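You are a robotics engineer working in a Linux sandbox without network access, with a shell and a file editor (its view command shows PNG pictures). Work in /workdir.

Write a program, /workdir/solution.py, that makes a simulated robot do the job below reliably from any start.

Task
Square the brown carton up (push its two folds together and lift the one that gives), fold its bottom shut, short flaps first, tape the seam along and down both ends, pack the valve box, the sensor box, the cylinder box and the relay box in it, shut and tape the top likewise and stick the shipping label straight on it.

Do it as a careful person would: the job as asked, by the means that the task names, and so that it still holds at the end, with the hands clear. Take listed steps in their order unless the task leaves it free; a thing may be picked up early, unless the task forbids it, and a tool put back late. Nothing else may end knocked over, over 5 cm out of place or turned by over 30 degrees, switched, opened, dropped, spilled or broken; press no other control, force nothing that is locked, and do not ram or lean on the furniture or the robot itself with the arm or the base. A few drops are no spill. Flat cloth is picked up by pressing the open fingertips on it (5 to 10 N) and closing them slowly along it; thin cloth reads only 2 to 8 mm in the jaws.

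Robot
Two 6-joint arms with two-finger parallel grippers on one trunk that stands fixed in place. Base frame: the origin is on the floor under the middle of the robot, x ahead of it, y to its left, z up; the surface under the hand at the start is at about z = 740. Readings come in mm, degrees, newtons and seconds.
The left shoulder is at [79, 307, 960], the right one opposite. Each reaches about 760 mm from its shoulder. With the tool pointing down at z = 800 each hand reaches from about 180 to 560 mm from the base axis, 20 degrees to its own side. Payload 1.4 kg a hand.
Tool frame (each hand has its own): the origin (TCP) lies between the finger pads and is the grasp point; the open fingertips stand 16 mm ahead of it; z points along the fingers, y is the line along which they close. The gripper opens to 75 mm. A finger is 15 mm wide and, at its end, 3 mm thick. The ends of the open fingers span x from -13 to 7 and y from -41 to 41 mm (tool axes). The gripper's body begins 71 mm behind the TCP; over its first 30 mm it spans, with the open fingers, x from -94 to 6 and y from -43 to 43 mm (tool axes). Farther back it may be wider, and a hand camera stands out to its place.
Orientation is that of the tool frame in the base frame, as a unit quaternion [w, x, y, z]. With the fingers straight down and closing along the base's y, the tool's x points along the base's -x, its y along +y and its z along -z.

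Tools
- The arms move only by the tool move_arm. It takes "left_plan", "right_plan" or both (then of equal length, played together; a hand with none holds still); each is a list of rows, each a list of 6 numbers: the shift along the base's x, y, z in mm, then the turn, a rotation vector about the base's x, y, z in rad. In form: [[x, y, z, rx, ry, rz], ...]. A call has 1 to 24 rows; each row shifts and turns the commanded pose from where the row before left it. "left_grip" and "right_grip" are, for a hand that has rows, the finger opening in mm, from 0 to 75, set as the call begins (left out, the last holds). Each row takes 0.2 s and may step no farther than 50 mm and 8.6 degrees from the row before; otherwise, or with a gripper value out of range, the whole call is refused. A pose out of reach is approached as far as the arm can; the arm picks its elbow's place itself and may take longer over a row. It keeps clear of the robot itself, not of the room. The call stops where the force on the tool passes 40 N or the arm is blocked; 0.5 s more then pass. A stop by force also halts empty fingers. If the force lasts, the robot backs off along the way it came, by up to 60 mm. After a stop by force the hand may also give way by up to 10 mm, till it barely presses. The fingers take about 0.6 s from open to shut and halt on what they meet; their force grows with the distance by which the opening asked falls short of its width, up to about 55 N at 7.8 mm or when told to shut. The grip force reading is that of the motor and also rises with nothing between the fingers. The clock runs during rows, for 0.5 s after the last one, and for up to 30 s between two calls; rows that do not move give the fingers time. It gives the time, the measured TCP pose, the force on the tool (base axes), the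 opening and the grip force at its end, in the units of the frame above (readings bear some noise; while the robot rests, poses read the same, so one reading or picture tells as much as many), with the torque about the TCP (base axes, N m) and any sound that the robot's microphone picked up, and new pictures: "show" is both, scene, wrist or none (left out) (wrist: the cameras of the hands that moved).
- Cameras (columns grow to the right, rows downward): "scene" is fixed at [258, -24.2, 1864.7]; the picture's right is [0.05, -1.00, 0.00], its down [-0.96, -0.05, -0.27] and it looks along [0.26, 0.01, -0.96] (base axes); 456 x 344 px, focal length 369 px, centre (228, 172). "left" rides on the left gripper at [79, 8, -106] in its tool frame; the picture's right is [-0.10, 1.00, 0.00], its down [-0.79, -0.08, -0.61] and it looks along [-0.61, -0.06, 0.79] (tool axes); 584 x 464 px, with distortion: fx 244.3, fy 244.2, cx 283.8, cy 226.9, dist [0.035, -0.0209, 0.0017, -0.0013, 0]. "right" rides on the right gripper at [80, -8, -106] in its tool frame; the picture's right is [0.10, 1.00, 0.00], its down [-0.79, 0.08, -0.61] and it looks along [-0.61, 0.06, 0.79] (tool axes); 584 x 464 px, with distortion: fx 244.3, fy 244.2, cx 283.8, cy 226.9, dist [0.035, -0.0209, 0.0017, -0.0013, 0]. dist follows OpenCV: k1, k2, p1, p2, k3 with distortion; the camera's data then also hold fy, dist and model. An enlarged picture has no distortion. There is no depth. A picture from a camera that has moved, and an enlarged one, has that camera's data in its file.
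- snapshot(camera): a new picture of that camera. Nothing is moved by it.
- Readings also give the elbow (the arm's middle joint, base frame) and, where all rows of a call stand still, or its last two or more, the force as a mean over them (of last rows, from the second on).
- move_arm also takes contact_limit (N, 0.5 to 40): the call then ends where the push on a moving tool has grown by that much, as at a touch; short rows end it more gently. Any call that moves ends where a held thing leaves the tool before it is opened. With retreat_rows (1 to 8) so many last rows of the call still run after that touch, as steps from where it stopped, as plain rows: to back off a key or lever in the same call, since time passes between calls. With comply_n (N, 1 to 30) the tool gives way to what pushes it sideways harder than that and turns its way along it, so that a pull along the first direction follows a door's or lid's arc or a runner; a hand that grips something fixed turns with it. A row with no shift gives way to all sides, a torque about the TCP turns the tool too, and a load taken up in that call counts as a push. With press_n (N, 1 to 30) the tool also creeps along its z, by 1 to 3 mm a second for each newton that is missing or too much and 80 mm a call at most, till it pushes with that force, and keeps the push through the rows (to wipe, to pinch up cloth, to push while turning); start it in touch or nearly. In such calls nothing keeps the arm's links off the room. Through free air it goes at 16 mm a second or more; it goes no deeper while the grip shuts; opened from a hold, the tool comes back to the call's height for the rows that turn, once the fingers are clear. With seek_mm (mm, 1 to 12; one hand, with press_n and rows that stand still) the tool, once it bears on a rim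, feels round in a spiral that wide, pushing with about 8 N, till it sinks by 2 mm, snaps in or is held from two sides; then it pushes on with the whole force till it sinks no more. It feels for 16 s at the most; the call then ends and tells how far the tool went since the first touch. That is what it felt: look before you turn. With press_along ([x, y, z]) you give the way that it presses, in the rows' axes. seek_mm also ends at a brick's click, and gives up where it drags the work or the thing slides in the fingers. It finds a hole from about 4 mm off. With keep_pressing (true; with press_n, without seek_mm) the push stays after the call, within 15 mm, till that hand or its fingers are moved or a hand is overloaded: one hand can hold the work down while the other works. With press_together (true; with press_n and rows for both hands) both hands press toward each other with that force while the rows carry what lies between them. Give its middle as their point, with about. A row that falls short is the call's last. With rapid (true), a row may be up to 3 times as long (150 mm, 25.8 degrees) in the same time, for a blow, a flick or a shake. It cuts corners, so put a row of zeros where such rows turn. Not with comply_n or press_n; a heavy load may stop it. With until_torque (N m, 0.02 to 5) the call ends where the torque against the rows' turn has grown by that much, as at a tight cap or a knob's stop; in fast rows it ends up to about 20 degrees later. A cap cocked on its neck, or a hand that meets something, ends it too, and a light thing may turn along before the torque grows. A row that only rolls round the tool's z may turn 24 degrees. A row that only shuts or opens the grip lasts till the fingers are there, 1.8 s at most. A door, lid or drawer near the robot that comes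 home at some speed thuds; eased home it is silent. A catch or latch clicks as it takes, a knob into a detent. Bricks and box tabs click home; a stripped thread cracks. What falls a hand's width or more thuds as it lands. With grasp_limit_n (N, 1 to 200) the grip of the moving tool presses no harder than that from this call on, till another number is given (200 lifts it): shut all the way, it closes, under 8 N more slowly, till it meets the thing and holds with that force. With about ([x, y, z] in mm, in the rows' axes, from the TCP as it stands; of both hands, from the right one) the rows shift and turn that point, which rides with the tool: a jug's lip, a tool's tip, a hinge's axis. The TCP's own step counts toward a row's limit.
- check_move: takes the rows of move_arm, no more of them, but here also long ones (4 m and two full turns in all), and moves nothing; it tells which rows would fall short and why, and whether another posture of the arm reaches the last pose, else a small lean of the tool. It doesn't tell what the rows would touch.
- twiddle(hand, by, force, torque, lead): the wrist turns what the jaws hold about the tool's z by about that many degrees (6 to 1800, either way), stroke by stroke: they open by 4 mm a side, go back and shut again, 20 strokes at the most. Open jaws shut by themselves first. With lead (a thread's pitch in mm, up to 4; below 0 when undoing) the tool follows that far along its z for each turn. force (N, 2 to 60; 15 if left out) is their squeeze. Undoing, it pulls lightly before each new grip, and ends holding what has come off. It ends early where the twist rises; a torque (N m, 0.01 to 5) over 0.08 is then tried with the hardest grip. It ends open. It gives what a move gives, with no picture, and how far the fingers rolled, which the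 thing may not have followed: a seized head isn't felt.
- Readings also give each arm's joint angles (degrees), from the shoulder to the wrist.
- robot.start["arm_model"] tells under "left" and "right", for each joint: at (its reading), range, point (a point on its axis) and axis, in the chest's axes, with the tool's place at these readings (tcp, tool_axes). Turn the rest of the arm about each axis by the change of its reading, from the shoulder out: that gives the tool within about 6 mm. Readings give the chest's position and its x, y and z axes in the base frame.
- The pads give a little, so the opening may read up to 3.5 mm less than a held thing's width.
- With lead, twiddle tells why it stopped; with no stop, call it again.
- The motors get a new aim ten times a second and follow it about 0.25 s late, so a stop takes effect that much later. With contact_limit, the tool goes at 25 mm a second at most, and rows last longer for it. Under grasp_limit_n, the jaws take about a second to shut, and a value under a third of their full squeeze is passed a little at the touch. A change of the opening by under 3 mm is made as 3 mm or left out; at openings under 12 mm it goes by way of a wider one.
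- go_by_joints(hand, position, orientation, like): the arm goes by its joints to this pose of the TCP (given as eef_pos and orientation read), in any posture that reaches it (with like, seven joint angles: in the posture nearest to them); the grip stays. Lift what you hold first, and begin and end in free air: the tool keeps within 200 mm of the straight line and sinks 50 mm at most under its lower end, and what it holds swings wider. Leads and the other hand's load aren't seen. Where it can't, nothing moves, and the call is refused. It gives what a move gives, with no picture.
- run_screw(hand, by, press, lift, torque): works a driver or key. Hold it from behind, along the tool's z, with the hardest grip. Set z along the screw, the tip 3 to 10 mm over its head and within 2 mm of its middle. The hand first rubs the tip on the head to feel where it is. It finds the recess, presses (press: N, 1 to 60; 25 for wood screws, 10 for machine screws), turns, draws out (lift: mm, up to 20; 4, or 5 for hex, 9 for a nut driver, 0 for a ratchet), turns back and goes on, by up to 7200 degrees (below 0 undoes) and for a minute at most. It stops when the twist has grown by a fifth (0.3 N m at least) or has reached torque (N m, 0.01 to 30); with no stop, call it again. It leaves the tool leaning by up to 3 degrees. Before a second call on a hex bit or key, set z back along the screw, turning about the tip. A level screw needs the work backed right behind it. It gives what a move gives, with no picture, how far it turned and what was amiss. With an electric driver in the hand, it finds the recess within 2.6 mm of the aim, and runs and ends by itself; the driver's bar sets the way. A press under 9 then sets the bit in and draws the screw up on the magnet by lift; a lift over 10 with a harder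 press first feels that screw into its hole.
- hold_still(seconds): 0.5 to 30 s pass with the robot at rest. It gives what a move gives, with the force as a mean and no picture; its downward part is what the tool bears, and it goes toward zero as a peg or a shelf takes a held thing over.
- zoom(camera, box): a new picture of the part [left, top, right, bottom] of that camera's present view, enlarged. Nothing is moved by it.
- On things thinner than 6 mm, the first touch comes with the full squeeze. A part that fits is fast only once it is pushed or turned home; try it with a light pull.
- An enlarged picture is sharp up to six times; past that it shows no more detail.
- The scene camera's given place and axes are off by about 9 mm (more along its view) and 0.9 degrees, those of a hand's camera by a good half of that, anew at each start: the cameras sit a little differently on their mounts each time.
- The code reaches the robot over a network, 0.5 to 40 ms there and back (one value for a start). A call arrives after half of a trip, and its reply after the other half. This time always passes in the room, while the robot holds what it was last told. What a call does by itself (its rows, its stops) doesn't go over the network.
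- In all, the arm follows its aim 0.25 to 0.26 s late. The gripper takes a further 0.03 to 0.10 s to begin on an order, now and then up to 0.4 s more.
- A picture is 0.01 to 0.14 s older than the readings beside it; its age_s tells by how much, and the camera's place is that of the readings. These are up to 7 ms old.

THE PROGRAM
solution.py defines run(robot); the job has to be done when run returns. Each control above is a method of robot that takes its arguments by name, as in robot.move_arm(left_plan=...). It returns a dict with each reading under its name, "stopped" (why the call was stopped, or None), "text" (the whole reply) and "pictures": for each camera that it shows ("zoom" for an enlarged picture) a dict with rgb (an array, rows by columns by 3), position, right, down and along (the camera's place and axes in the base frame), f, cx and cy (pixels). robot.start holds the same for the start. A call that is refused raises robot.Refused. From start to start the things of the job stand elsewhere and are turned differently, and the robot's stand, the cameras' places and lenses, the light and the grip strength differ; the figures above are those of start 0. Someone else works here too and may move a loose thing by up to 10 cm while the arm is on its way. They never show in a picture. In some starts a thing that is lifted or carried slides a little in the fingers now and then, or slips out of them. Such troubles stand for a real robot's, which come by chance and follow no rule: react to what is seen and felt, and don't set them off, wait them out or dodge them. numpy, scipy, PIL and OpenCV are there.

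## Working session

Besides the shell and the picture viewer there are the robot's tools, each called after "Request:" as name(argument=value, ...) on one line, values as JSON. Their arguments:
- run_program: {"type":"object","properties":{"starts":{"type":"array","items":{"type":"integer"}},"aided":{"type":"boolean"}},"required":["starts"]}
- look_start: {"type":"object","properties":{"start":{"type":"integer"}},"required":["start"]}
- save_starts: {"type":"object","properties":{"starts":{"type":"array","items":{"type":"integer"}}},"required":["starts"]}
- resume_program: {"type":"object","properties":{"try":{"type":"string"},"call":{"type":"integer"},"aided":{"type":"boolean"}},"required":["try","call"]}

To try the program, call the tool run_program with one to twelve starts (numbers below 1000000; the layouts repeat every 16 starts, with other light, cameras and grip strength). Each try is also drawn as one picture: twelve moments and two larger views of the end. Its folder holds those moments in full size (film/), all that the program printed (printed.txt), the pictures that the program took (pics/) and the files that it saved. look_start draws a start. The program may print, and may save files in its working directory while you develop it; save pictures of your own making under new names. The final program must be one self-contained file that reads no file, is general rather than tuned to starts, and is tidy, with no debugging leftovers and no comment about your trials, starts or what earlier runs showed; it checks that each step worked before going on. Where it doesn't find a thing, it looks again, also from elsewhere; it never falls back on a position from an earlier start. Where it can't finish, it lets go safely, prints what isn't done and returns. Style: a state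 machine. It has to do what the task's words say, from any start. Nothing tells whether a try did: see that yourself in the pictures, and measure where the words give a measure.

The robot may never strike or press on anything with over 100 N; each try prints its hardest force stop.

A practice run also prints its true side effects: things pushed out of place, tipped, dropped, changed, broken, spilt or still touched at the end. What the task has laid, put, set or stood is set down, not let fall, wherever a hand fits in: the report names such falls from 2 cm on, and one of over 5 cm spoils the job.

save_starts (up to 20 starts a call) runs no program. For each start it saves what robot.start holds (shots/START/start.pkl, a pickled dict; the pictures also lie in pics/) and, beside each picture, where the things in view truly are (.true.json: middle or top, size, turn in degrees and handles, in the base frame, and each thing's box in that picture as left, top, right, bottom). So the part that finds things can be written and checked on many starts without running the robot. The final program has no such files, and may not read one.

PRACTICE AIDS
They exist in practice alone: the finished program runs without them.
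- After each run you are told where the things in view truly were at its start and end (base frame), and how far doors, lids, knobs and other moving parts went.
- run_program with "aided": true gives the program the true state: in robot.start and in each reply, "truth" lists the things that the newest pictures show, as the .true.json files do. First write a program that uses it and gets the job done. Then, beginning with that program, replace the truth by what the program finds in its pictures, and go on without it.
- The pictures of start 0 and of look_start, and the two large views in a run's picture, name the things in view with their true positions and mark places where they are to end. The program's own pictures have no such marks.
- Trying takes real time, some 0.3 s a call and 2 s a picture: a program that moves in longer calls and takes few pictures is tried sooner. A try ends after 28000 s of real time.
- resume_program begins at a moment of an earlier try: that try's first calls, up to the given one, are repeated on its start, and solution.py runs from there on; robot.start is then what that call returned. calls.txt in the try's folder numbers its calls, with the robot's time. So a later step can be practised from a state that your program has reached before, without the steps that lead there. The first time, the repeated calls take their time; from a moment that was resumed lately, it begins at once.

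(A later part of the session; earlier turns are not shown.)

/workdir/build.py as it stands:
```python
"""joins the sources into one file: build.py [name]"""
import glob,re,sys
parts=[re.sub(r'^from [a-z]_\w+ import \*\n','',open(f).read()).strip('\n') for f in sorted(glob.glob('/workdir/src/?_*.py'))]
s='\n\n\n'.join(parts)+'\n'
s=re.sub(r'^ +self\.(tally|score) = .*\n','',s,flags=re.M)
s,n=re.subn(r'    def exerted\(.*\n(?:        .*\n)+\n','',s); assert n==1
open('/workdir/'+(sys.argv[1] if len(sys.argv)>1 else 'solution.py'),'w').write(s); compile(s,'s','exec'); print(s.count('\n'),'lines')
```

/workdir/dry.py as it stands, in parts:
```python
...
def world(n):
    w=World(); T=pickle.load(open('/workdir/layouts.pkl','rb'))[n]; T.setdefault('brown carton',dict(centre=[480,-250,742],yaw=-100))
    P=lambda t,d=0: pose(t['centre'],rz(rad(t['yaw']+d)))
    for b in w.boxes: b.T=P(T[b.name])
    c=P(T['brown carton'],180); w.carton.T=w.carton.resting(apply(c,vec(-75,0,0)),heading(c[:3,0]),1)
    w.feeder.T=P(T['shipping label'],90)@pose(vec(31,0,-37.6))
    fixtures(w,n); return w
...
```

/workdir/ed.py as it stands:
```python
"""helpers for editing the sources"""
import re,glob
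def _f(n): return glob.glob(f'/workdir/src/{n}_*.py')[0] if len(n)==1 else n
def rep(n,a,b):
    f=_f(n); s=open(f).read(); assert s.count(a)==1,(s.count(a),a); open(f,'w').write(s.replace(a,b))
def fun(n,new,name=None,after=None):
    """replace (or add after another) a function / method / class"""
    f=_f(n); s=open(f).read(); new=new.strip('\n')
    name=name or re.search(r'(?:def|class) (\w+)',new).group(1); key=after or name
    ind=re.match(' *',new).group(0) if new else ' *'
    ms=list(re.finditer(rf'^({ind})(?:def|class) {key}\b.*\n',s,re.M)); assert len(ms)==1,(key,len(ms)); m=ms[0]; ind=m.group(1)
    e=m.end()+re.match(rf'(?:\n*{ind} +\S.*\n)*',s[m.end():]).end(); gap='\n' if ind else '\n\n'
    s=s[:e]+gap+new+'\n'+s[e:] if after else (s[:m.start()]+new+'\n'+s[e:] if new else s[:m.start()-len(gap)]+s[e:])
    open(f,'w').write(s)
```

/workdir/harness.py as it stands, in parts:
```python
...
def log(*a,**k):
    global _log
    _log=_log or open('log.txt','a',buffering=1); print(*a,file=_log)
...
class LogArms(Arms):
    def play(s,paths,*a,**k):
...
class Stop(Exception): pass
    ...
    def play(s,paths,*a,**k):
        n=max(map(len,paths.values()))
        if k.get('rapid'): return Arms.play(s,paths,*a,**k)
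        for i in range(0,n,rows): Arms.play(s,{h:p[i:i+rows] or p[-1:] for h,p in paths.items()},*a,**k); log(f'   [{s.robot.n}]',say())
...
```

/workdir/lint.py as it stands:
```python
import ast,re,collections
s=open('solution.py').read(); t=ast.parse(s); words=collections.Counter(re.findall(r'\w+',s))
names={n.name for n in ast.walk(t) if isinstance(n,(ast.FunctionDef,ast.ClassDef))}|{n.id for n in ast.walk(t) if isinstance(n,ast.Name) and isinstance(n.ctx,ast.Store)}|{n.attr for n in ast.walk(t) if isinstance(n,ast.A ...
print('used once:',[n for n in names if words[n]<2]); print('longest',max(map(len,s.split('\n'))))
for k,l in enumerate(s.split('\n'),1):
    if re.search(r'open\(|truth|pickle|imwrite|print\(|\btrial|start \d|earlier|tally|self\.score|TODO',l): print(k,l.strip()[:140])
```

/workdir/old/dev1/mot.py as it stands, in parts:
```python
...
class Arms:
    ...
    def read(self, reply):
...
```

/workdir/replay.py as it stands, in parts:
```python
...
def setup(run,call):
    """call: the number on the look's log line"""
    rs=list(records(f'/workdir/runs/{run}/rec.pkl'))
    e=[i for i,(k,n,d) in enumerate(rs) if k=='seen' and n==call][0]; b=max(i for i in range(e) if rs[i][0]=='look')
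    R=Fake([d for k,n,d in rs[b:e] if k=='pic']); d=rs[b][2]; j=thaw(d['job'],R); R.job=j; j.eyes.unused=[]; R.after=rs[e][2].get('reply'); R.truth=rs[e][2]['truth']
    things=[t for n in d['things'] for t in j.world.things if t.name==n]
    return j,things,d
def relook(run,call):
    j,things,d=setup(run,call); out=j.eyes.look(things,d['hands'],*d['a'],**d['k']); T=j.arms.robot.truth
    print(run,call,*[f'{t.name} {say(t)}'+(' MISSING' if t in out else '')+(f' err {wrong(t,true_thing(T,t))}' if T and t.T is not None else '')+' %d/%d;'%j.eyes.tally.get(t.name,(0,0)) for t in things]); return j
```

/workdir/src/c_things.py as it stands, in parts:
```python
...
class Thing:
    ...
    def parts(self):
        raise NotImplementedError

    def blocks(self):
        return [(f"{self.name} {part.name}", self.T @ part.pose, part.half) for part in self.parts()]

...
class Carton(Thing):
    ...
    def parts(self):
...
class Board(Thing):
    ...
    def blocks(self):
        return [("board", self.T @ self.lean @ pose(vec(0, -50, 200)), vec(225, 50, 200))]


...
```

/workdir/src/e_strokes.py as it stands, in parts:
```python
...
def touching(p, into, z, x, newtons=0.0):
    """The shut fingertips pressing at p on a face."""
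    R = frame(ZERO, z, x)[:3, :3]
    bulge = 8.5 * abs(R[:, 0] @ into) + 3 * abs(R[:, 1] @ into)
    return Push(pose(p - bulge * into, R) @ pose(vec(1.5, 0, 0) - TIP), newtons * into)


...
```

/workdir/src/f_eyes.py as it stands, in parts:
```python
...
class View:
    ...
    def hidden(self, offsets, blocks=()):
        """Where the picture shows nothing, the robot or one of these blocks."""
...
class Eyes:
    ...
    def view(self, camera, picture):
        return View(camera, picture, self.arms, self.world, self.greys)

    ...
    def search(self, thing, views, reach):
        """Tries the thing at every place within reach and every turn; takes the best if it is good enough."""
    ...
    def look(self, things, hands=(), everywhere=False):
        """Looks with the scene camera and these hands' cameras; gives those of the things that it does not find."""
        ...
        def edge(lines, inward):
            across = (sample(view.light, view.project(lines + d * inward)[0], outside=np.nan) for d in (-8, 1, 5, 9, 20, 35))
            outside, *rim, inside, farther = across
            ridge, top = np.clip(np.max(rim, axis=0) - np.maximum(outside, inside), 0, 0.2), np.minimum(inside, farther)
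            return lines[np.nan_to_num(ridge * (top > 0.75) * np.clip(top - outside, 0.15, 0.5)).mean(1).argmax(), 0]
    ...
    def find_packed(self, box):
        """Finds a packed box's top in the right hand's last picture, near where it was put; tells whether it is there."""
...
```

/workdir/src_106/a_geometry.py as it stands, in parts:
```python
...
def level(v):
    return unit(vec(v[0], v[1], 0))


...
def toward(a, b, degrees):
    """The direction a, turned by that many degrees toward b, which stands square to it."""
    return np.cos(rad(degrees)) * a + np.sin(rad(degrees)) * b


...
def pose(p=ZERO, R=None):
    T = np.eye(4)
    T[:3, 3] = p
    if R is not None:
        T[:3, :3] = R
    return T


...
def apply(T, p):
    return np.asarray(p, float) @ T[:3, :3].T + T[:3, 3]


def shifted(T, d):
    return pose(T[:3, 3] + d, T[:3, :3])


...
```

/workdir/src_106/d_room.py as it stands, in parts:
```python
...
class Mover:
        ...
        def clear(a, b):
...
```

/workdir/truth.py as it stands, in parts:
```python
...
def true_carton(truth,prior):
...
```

```bash
cd /workdir && ./py - <<'EOF'
from ed import rep
rep('f','''        view, flaps = self.latest[camera], [block for block in self.world.carton.blocks() if block[0].endswith(f"flap {TOP}")]
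        shown = np.where(view.hidden(self.arms.offset, flaps[:2]), np.nan,''','''        view = self.latest[camera]
        flaps = [block for block in self.world.carton.blocks() for wall in SHORT if block[0] == f"carton {wall} flap {TOP}"]
        shown = np.where(view.hidden(self.arms.offset, flaps), np.nan,''')
EOF
cat > packs.py <<'EOF'
from replay import *
import re
np.set_printoptions(precision=0,suppress=True,linewidth=200)
for run in sys.argv[1:]:
    L=open(f'runs/{run}/log.txt',errors='ignore').read().split('\n'); out=[]
    for i,l in enumerate(L):
        if l.strip().startswith('packed') and '] look' in L[i-1]:
            call=int(re.search(r'\[(\d+)\]',L[i-1]).group(1)); j,things,d=setup(run,call); j.eyes.look(things,d['hands']); T=j.arms.robot.truth
            c=true_carton(T,j.carton)
            if c is None: continue
            for b in (j.packed[-2:] if d['state']=='pack' else [b for b in j.packed if b.name in l]):
                ok=j.eyes.find_packed(b); t=T.get(b.name)
                out.append(f"{b.name[0]}{'' if ok else '?'}{'' if d['state']=='pack' else '*'}"+(str((b.stowed[:2,3]-apply(inv(c.lid()),t['centre'])[:2]).round().astype(int)) if t else '-'))
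    print(run,*out,flush=True)
EOF
(./py packs.py 106_start72 106_start75 106_start76 106_start80 100_start58 100_start59 100_start61 > o2.txt 2>&1 &) ; ./py packs.py 097_start46 097_start47 097_start48 097_start49 097_start50 097_start51 095_start42; ./py - <<'EOF'
from replay import *
for c in (507,512,521):
    j=relook('106_start75',c); print(j.gun.edge)
EOF
cat o2.txt
```

```text
097_start46 v[-1 -2] v[ 2 -4] s[-5 -1] s[ 6 -5] c[ 3 -2] c[ 0 -2] r[ 1 -1] c*[ 3 -1]
097_start47 v[3 2] v[3 4] s[1 3] s[3 3] c[2 3] c[2 3] r[2 1] c*[2 2]
097_start48 v[ 1 -1] v[ 1 -1] s[ 0 -4] s[-1 -1] c[-1 -1] c[ 0 -1] r[ 3 -2] c*[ 1 -2]
097_start49 v[-1 -1] v[ 2 -3] s[-3 -2] s[ 6 -2] c[ 8 -2] c[ 8 -1] r[13  0] c*[ 0 -3]
097_start50 v[4 1] v[ 4 -4] s[ 0 -4] s[-1 -3] c[3 0] c[3 0] r[ 1 -1] c*[ 0 -1]
097_start51 v[-1 -2] v[ 0 -1] s[0 0] s[0 0] c[-1  0] c[-1  0] r[ 1 -1] c*[-6 -1]
095_start42 v[ 2 -3] v[ 2 -6] s[-2 -3] s[-1 -2] c[-2 -1] c[-1 -2] r[ 1 -1] c*[ 1 -3]
106_start75 507 tape gun (577,-657,788) y30 err ? 180/193;
1
106_start75 512 tape gun (577,-656,789) y29 err [-6.5  0.1 -0.3] [-5.8  8.5 10.5] 344/383;
1
106_start75 521 tape gun (577,-656,788) y30 err ? 246/296;
1
106_start72 v[-1  0] v[ 0 -3] s[ 0 -5] s[ 1 -3] c[-1 -1] c[-1 -1] r[4 0] c*[ 3 -1]
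106_start75 v[ 1 -1] v[ 1 -1] s[-2 -3] s[10  6] c[2 2] c[0 0] r[ 2 -1] c*[0 1]
106_start76 v[ 2 -1] v[2 4] s[3 1] s[4 4] c[2 0] c[ 2 -1] r[ 4 -3] v*[-4 -3] r*[ 0 -1]
106_start80 v[ 1 -2] v[ 1 -1] s[-2 -2] s[2 0] c[0 0] c[0 0] r[ 0 -2] c*[3 0]
100_start58 v[-1 -2] v[-1 -1] s[-2 -1] s[ 0 -2] c[-1  0] c[-2 -4] r[ 1 -4] c*[-1 -4]
100_start59 v[3 0] v[ 3 -2] s[3 0] s[2 3] c[2 1] c[2 1] r[4 0] c*[ 0 -1]
100_start61 v[1 0] v[1 0] s[-1  0] s[ 3 -1] c[0 1] c[2 0] r[ 2 -1] c*[ 1 -1]
```

```bash
cd /workdir && grep -a -B1 "packed" runs/097_start49/log.txt | cut -c1-170 | sed 's/  */ /g'; cat > solution.py <<'EOF'
import sys; sys.path.insert(0,'/workdir')
from harness import *
def first(job):
    job.mishaps.clear(); job.state=job.peel_label
def run(robot): play(robot,mishaps=4,resume=('106_start75',529),first=first)
EOF
```

```text
 [269] look r cpu0.5 carton (429,-232,792) y109 roll-0 sq87 lb96 rb95 fb90 bb91 bt2 err [-5.8 3.5 0.3] [-0. -0. -0.3] 250/256;
 packed valve box True [ 1. 13. -78.] true [ -3. 9. -75.] y1 tilt1
--
 [288] look r cpu0.4 carton (432,-231,793) y109 roll-0 sq87 lb96 rb95 fb90 bb91 lt-2 err [-5.9 3. 0.6] [ 0.3 0. -0.6] 250/256;
 packed sensor box True [ 0. -42. -82.] true [ -1. -45. -81.] y0 tilt1
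--
 [320] look r cpu0.3 carton (429,-232,793) y109 roll-0 sq87 lb96 rb95 fb90 bb91 lt-3 rt2 err [-5.9 3.3 0.6] [ 0.2 0. -0.1] 269/279;
 packed cylinder box True [ -8. -6. -80.] true [-19. -8. -82.] y-0 tilt0
--
 [352] look r cpu0.3 carton (434,-231,793) y109 roll-0 sq87 lb96 rb95 fb90 bb91 lt-4 rt2 ft-3 err [-5.3 2.7 0.9] [ 0.3 0.1 -0.3] 245/253;
 packed relay box True [ 7. -42. -51.] true [ -7. -46. -53.] y-1 tilt0
--
 [405] look r cpu0.3 carton (439,-246,793) y106 roll-0 sq88 lb96 rb95 fb90 bb91 lt94 rt57 err [-5.9 6.2 0.6] [-0.1 0. 0.3] 311/317;
 packed cylinder box True [ 12. -2. -80.] true [ 4. -3. -82.] y-0 tilt0
```

Request:
resume_program(try="106_start75", call=529, aided=true)

```text
start 75: the program ran to its end; ended at 1011 s after 99 calls; force stops 0; side effects: none; picture: runs/107_start75/film.png
truly, at the start (base frame, mm): valve box middle [247.0, -40.0, 758.0], turned -88.0 degrees; brown carton inside top [387.0, -114.0, 818.0], turned -95.0 degrees; sensor box middle [334.0, 163.0, 754.0], turned -155.0 degrees; cylinder box middle [325.0, 285.0, 756.0], turned -54.0 degrees; relay box middle [586.0, 254.0, 757.0], turned -60.0 degrees; shipping label middle [450.0, 108.0, 815.0], turned -115.0 degrees; brown carton left bottom flap middle [350.0, -75.0, 748.0], turned to 0.0 degrees (shut 90.0, open 0.0); brown carton front bottom flap middle [343.0, -109.0, 742.0], turned to 0.0 degrees (shut 90.0, open 0.0); brown carton left wall middle [435.0, -83.0, 748.0], turned to 2.0 degrees (shut 90.0, open 0.0); brown carton back bottom flap middle [329.0, -259.0, 751.0], turned to 0.0 degrees (shut 90.0, open 0.0); brown carton back wall middle [417.0, -267.0, 751.0], turned to 178.0 degrees (shut 90.0, open 0.0); brown carton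 left top flap middle [519.0, -91.0, 748.0], turned to 0.0 degrees (shut 90.0, open 0.0); brown carton front top flap middle [520.0, -126.0, 742.0], turned to 0.0 degrees (shut 90.0, open 0.0); label feeder middle [478.0, 95.0, 777.0], turned -115.0 degrees; brown carton back top flap middle [505.0, -276.0, 751.0], turned to 0.0 degrees (shut 90.0, open 0.0); red scrap tray middle [420.0, 800.0, 752.0], turned -90.0 degrees
truly, at the end (base frame, mm): brown carton middle [499.0, -107.0, 792.0], turned -51.0 degrees; shipping label middle [408.0, -184.0, 845.0], turned -141.0 degrees
truly, parts that move: brown carton left bottom flap turns from 90 (shut) to 0 (open) degrees: 0 at the start, 0 to 172 on the way, 89.7 at the end; brown carton front bottom flap turns from 90 (shut) to 0 (open) degrees: 0 at the start, -1.1 to 90.5 on the way, 90 at the end; brown carton left wall turns from 90 (shut) to 0 (open) degrees: 2 at the start, 2 to 135 on the way, 87.4 at the end; brown carton back bottom flap turns from 90 (shut) to 0 (open) degrees: 0 at the start, -9.6 to 90.6 on the way, 90 at the end; brown carton back wall turns from 90 (shut) to 0 (open) degrees: 178 at the start, 45 to 178 on the way, 92.6 at the end; brown carton left top flap turns from 90 (shut) to 0 (open) degrees: 0 at the start, 0 to 172 on the way, 99.7 at the end; brown carton front top flap turns from 90 (shut) to 0 (open) degrees: 0 at the start, -0.7 to 90.6 on the way, 90.5 at the end; brown carton back top flap turns from 90 (shut) to 0 (open) degrees: 0 at the start, 0 to 90.6 on the way, 90.5 at the end
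all done
```

```bash
cd /workdir && grep -av "park t\|approach t\|roller goal" runs/107_start75/log.txt | sed 's/| (.*//; s/  */ /g; s/\. / /g; s/\.\]/]/g' | cut -c1-200
```

```text
== [529] peel_label t809 wall0 pics0
 search feeder 0.46 (476,94,777) y-30
 reconsider feeder 0.71 same 
 [533] look l cpu1.3 feeder (479,95,778) y-26 err [1.2 0.5 0.6] [ 0.1 0.1 -0.9] 159/226;
 [534] peel_label t818 L lag[-0 -0 -1] F[ 0 -0 -0] g31.7 
 [535] grip t819 L lag[-2 -0 -6] F[-0 -1 -3] g0.2 
 [536] peel_label t822 L lag[2 0 3] F[0 0 0] g0.2 
== [536] stick_label t822 wall12 pics2
 [537] look cpu0.2 label (430,129,864) y-23 err [ 1.9 -0.3 -0.4] [ 0 -0 3.6] 40/40;
 refuted tape gun 49/179
 search tape gun 0.43 (596,-698,788) y47
 [543] look lr cpu1.6 carton (438,-159,793) y129 roll-0 sq87 lb99 rb93 fb91 bb89 lt94 rt93 ft88 bt91 err [-2.5 -1.1 0.9] [ 0.2 0.1 -0.1] 422/467; label (412,-179,887) y-50 err [-1.4 0.2 -0.4] [ 0 -0 3
 [544] stick_label t836 L lag[-1 -2 -1] F[-0 -1 -0] g0.2 R lag[3 2 1] F[ 0 0 -7] g0.0 
 [545] let_go t837 L lag[-1 -2 -0] F[-0 -1 -1] g12.2 
 [546] stick_label t838 L lag[-1 0 1] F[ 0 -0 -1] g12.2 R lag[2 2 2] F[ 0 0 -6] g0.0 
 [548] stick_label t844 R lag[-1 1 -1] F[ 0 0 -0] g0.0 
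== [548] press_label t844 wall45 pics6
 refuted feeder 47/97
 search feeder 0.33 None
 [552] look r cpu0.7 carton (438,-156,793) y128 roll0 sq88 lb99 rb93 fb91 bb89 lt94 rt93 ft88 bt91 err [-2.3 1.2 0.2] [-0.3 0.3 -0.3] 405/424; label (406,-184,845) y-52 err [-1.6 0.2 -0.1] [ 0 0.1 -0.
 [554] press_label t853 R lag[0 0 2] F[-0 -0 1] g0.0 
== [554] check_label t853 wall53 pics8
 [556] look cpu0.2 carton (439,-156,792) y129 roll-0 sq88 lb99 rb93 fb91 bb89 lt94 rt93 ft88 bt91 err ? 368/370;
 refuted tape gun 2/13 feeder 30/60
 search tape gun 0.06 None
 search feeder 0.33 None
 [557] look cpu0.6 label (407,-184,845) y-52 err [-1.2 0.1 -0.2] [-0 -0 -0.6] 50/50;
== [557] return_gun t856 wall57 pics10
 search tape gun 0.52 (580,-658,788) y34
 reconsider tape gun 0.92 same 
 [558] look cpu2.7 tape gun (577,-657,788) y31 err ? 178/192;
 search tape gun 0.36 (580,-658,788) y27
 reconsider tape gun 0.77 (578,-657,789) y31 -> (578,-657,788) y31 
 [562] look r cpu2.5 tape gun (577,-656,789) y29 err [-5.7 0.1 -0.4] [-5.8 8.7 10.5] 126/164;
 [563] lay_gun_flat t872 R lag[ 1 -3 9] F[ 0 -0 0] g0.0 | ?
 search tape gun 0.47 (596,-698,788) y17
 reconsider tape gun 0.89 (584,-654,789) y29 -> (584,-654,788) y29 
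 [565] look cpu2.2 tape gun (596,-693,789) y16 err ? 174/196;
== [565] return_gun t876 wall77 pics14
 search tape gun 0.49 (596,-690,788) y12
 reconsider tape gun 0.89 (596,-693,789) y16 -> (596,-693,788) y16 
 [566] look cpu2.4 tape gun (597,-694,789) y15 err ? 175/195;
 search tape gun 0.37 (596,-690,788) y11
 reconsider tape gun 0.79 (596,-694,789) y15 -> (596,-694,788) y15 
 [570] look r cpu2.2 tape gun (597,-692,789) y14 err [-5.4 1.1 -0.5] [-3.4 9.9 10.4] 122/155;
 [571] lay_gun_flat t893 R lag[ 1 -2 7] F[-0 0 0] g0.0 | ?
 search tape gun 0.61 (604,-730,788) y2
 reconsider tape gun 0.89 (603,-692,789) y14 -> (603,-692,788) y14 
 [573] look cpu2.4 tape gun (605,-730,789) y2 err ? 170/191;
== [573] return_gun t897 wall96 pics18
 search tape gun 0.47 (604,-730,788) y-2
 reconsider tape gun 0.89 (605,-730,789) y2 -> (605,-730,788) y2 
 [574] look cpu2.5 tape gun (605,-731,789) y1 err ? 170/190;
 search tape gun 0.30 None
 reconsider tape gun 0.71 same 
 [579] look r cpu2.0 tape gun (605,-728,789) y0 err [-6 1.7 -0.3] [-0.9 10.4 10.6] 165/233;
 [580] draw_gun_near t911 R lag[ 0 -1 -3] F[ 0 -1 -0] g56.4 
 [581] grip t913 R lag[-0 1 -4] F[ 0 -1 -1] g44.2 
 [582] draw_gun_near t915 R lag[-3 4 -4] F[-1 2 1] g43.7 
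 [583] grip t917 R lag[-2 6 -3] F[-2 2 2] g55.7 
 [584] draw_gun_near t918 R lag[1 1 3] F[-1 1 2] g55.7 
 search tape gun 0.47 (556,-690,788) y-4
 reconsider tape gun 0.89 (554,-680,789) y0 -> (554,-680,788) y0 
 [586] look cpu2.8 tape gun (557,-689,789) y0 err ? 170/190;
== [586] return_gun t921 wall117 pics22
 search tape gun 0.49 (564,-690,788) y-4
 reconsider tape gun 0.89 (557,-689,789) y0 -> (557,-689,788) y0 
 [587] look cpu2.5 tape gun (557,-690,789) y0 err ? 171/192;
 search tape gun 0.24 None
 reconsider tape gun 0.80 (557,-690,789) y0 -> (557,-690,788) y0 
 [591] look r cpu2.2 tape gun (559,-686,788) y-1 err [-4.5 1.8 -0.6] [-0.7 10.4 9.7] 95/118;
 [592] lay_gun_flat t938 R lag[-0 -1 4] F[-0 0 0] g0.0 | ?
 search tape gun 0.66 (556,-722,788) y-13
 reconsider tape gun 0.89 (564,-687,789) y-1 -> (564,-687,788) y-1 
 [594] look cpu2.6 tape gun (557,-725,789) y-12 err ? 171/191;
== [594] return_gun t942 wall135 pics26
 search tape gun 0.61 (556,-722,788) y-16
 reconsider tape gun 0.89 (557,-725,789) y-12 -> (557,-725,788) y-12 
 [595] look cpu2.6 tape gun (557,-726,788) y-12 err ? 169/189;
 search tape gun 0.19 None
 reconsider tape gun 0.65 (557,-726,789) y-12 -> (557,-726,788) y-12 
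 [599] look r cpu2.0 tape gun (559,-721,788) y-15 err [-3.5 3.3 -0.7] [ 1.8 10.5 8.9] 67/104;
 [601] lay_gun_flat t960 R lag[-1 -3 8] F[-1 0 1] g0.0 
 search tape gun 0.56 (548,-754,788) y-27
 reconsider tape gun 0.90 (562,-723,789) y-15 -> (562,-723,788) y-15 
 [603] look cpu2.5 tape gun (548,-757,789) y-24 err ? 169/187;
== [603] return_gun t963 wall154 pics30
 search tape gun 0.52 (548,-754,788) y-28
 reconsider tape gun 0.90 (548,-757,789) y-24 -> (548,-757,788) y-24 
 [604] look cpu2.6 tape gun (548,-758,788) y-24 err ? 171/189;
 search tape gun 0.17 None
 reconsider tape gun 0.60 same 
 [608] look r cpu2.1 tape gun (551,-753,788) y-26 err [-2.1 3.2 -0.6] [3.7 9.9 8.6] 59/99;
 [610] lay_gun_flat t981 R lag[ 2 -0 7] F[-2 2 2] g0.0 
 search tape gun 0.45 (492,-850,769) y-54
 reconsider tape gun 0.14 (543,-748,788) y-26 -> (492,-850,769) y-54 
 [612] look cpu2.5 tape gun (490,-848,769) y-50 err ? 146/147;
== [612] return_gun t985 wall174 pics34
 search tape gun 0.46 (492,-850,769) y-54
 reconsider tape gun 0.99 same 
 [613] look cpu1.7 tape gun (490,-848,769) y-50 err ? 146/147;
 search tape gun 0.37 (492,-850,769) y-54
 reconsider tape gun 0.86 same 
 [618] look r cpu2.5 tape gun (490,-847,769) y-51 err [-6.4 1.2 0.2] [-0.1 0.1 0.4] 180/210;
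 [619] take t998 R lag[ 2 2 -2] F[-0 1 -0] g55.7 
 [620] grip t999 R lag[ 2 1 -1] F[-0 1 0] g21.8 
 [621] take t1000 R lag[ 1 -1 8] F[-0 0 1] g21.8 
 [625] let_go t1008 R lag[ 0 1 -1] F[ 1 0 -1] g41.8 
 [626] set_down t1009 R lag[-0 -0 -1] F[-0 0 1] g41.8 
== [626] return_gun t1009 wall195 pics37
 search tape gun 0.63 (420,-546,769) y6
 reconsider tape gun 0.99 same 
 [628] look cpu2.0 tape gun (420,-550,769) y10 err ? 181/181;
!! all done
== [628] end t1011 wall199 pics38
```

View /workdir/runs/107_start75/film.png

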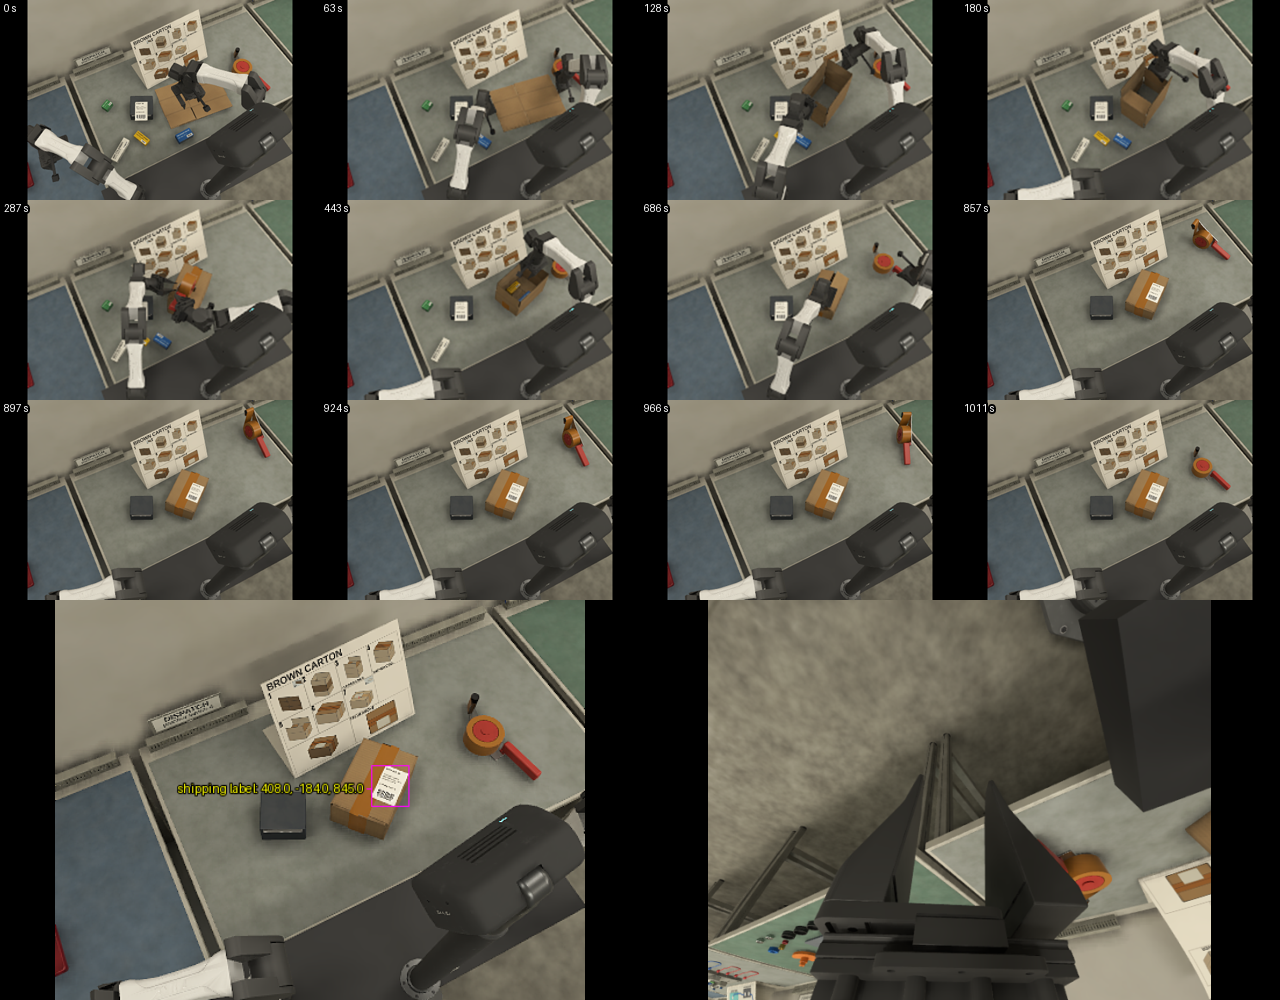

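```bash
cd /workdir && ./py - <<'EOF'
from ed import rep
rep('e','''    """Shut fingers push a gun that stands on an edge over, by the top of its hub."""
    p, into = apply(gun.T, gun.parts()[1].pose[:3, 3] + 28 * UP), -gun.edge * gun.T[:3, 1]
    out = level(p - BASE["right"])

    def make(lean, side):
        tool = touching(p, into, toward(-UP, out, lean), side * gun.T[:3, 0]).pose
        return {"right": [shifted(tool, push * into + lift * UP) for push, lift in ((-30, 60), (-30, 0), (62, 0), (50, 60))]}''','''    """Shut fingers tip a gun off its edge. They rise as they push on its hub, since a level push only slides it."""
    p, into = apply(gun.T, gun.parts()[1].pose[:3, 3] + 12 * UP), -gun.edge * gun.T[:3, 1]
    arc = (-30, 75), (-30, -5), (-8, 0), (22, 28), (48, 40), (72, 36), (60, 85)

    def make(lean, side):
        tool = touching(p, into, toward(-UP, level(p - BASE["right"]), lean), side * gun.T[:3, 0]).pose
        return {"right": [shifted(tool, push * into + lift * UP) for push, lift in arc]}''')
EOF
sed -i 's/job.state=job.peel_label/job.state=job.return_gun/' solution.py
```

```text
(no output)
```

Request:
resume_program(try="106_start75", call=529, aided=true)

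```text
start 75: the program ran to its end; ended at 861 s after 26 calls; force stops 0; side effects: none; picture: runs/108_start75/film.png
truly, at the start (base frame, mm): valve box middle [247.0, -40.0, 758.0], turned -88.0 degrees; brown carton inside top [387.0, -114.0, 818.0], turned -95.0 degrees; sensor box middle [334.0, 163.0, 754.0], turned -155.0 degrees; cylinder box middle [325.0, 285.0, 756.0], turned -54.0 degrees; relay box middle [586.0, 254.0, 757.0], turned -60.0 degrees; shipping label middle [450.0, 108.0, 815.0], turned -115.0 degrees; brown carton left bottom flap middle [350.0, -75.0, 748.0], turned to 0.0 degrees (shut 90.0, open 0.0); brown carton front bottom flap middle [343.0, -109.0, 742.0], turned to 0.0 degrees (shut 90.0, open 0.0); brown carton left wall middle [435.0, -83.0, 748.0], turned to 2.0 degrees (shut 90.0, open 0.0); brown carton back bottom flap middle [329.0, -259.0, 751.0], turned to 0.0 degrees (shut 90.0, open 0.0); brown carton back wall middle [417.0, -267.0, 751.0], turned to 178.0 degrees (shut 90.0, open 0.0); brown carton left top flap middle [519.0, -91.0, 748.0], turned to 0.0 degrees (shut 90.0, open 0.0); brown carton front top flap middle [520.0, -126.0, 742.0], turned to 0.0 degrees (shut 90.0, open 0.0); label feeder middle [478.0, 95.0, 777.0], turned -115.0 degrees; brown carton back top flap middle [505.0, -276.0, 751.0], turned to 0.0 degrees (shut 90.0, open 0.0); red scrap tray middle [420.0, 800.0, 752.0], turned -90.0 degrees
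truly, at the end (base frame, mm): brown carton middle [499.0, -107.0, 792.0], turned -51.0 degrees; shipping label middle [450.0, 108.0, 815.0], turned -115.0 degrees
truly, parts that move: brown carton left bottom flap turns from 90 (shut) to 0 (open) degrees: 0 at the start, 0 to 0 on the way, 0 at the end; brown carton front bottom flap turns from 90 (shut) to 0 (open) degrees: 0 at the start, 0 to 0 on the way, 0 at the end; brown carton left wall turns from 90 (shut) to 0 (open) degrees: 2 at the start, 2 to 87.4 on the way, 87.4 at the end; brown carton back bottom flap turns from 90 (shut) to 0 (open) degrees: 0 at the start, 0 to 0 on the way, 0 at the end; brown carton back wall turns from 90 (shut) to 0 (open) degrees: 178 at the start, 92.6 to 178 on the way, 92.6 at the end; brown carton left top flap turns from 90 (shut) to 0 (open) degrees: 0 at the start, 0 to 99.7 on the way, 99.7 at the end; brown carton front top flap turns from 90 (shut) to 0 (open) degrees: 0 at the start, 0 to 90.5 on the way, 90.5 at the end; brown carton back top flap turns from 90 (shut) to 0 (open) degrees: 0 at the start, 0 to 90.5 on the way, 90.5 at the end
not done: label stuck on
```

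```bash
cd /workdir && grep -a "== \|look\|lay_gun\|!" runs/108_start75/log.txt | sed 's/| (.*//; s/  */ /g; s/\. / /g; s/\.\]/]/g' | cut -c1-150; ./py build.py; ./py lint.py; wc solution.py; cp solution.py cand_109.py; cp -r src src_109; ./py dry.py 0 4 7 11
```

```text
== [529] return_gun t809 wall0 pics0
 [531] look cpu2.1 tape gun (577,-657,788) y30 err ? 177/192;
 [535] look r cpu2.6 tape gun (577,-656,789) y29 err [-5.7 0 -0.4] [-5.8 8.7 10.1] 123/161;
 [537] lay_gun_flat t829 R lag[ 2 -1 10] F[-0 0 1] g0.0 | ?
 [539] look cpu2.5 tape gun (620,-761,769) y3 err ? 171/176;
== [539] return_gun t833 wall21 pics4
 [540] look cpu2.4 tape gun (620,-760,769) y3 err ? 170/175;
 [545] look r cpu3.5 tape gun (620,-760,769) y3 err [-6.4 -0.2 -0.2] [-0.2 0.1 -0.3] 245/288;
== [553] return_gun t858 wall43 pics7
 [555] look cpu1.9 tape gun (429,-549,769) y12 err ? 180/182;
!! not done: label stuck on
== [555] end t861 wall47 pics8
2587 lines
used once: []
longest 167
2051 print(f"{step[0]}: {trouble}")
2064 print("not done: " + ", ".join(missing) if missing else "all done")
  2587  16079 130671 solution.py
0 f(450,-70,92) o(450,-70,92) s(430,-130,118) t(450,-150,131) p(440,-230,112) pack 3 gun 1/1 sim 681 calls 359 pics 138 cpu 19 return_gun
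4 f(405,-210,92) o(405,-210,100) s(420,-250,112) t(430,-170,128) p(430,-230,112) pack 2 gun 1/1 sim 651 calls 339 pics 134 cpu 22 return_gun
7 f(450,-130,92) o(450,-130,92) s(460,-130,118) t(460,-150,131) p(460,-230,112) pack 4 gun 1/1 sim 669 calls 348 pics 136 cpu 21 return_gun
11 f(390,-90,84) o(405,-130,100) s(430,-150,118) t(430,-150,128) p(440,-230,112) pack 4 gun 0/0 sim 640 calls 324 pics 131 cpu 24 return_gun
```

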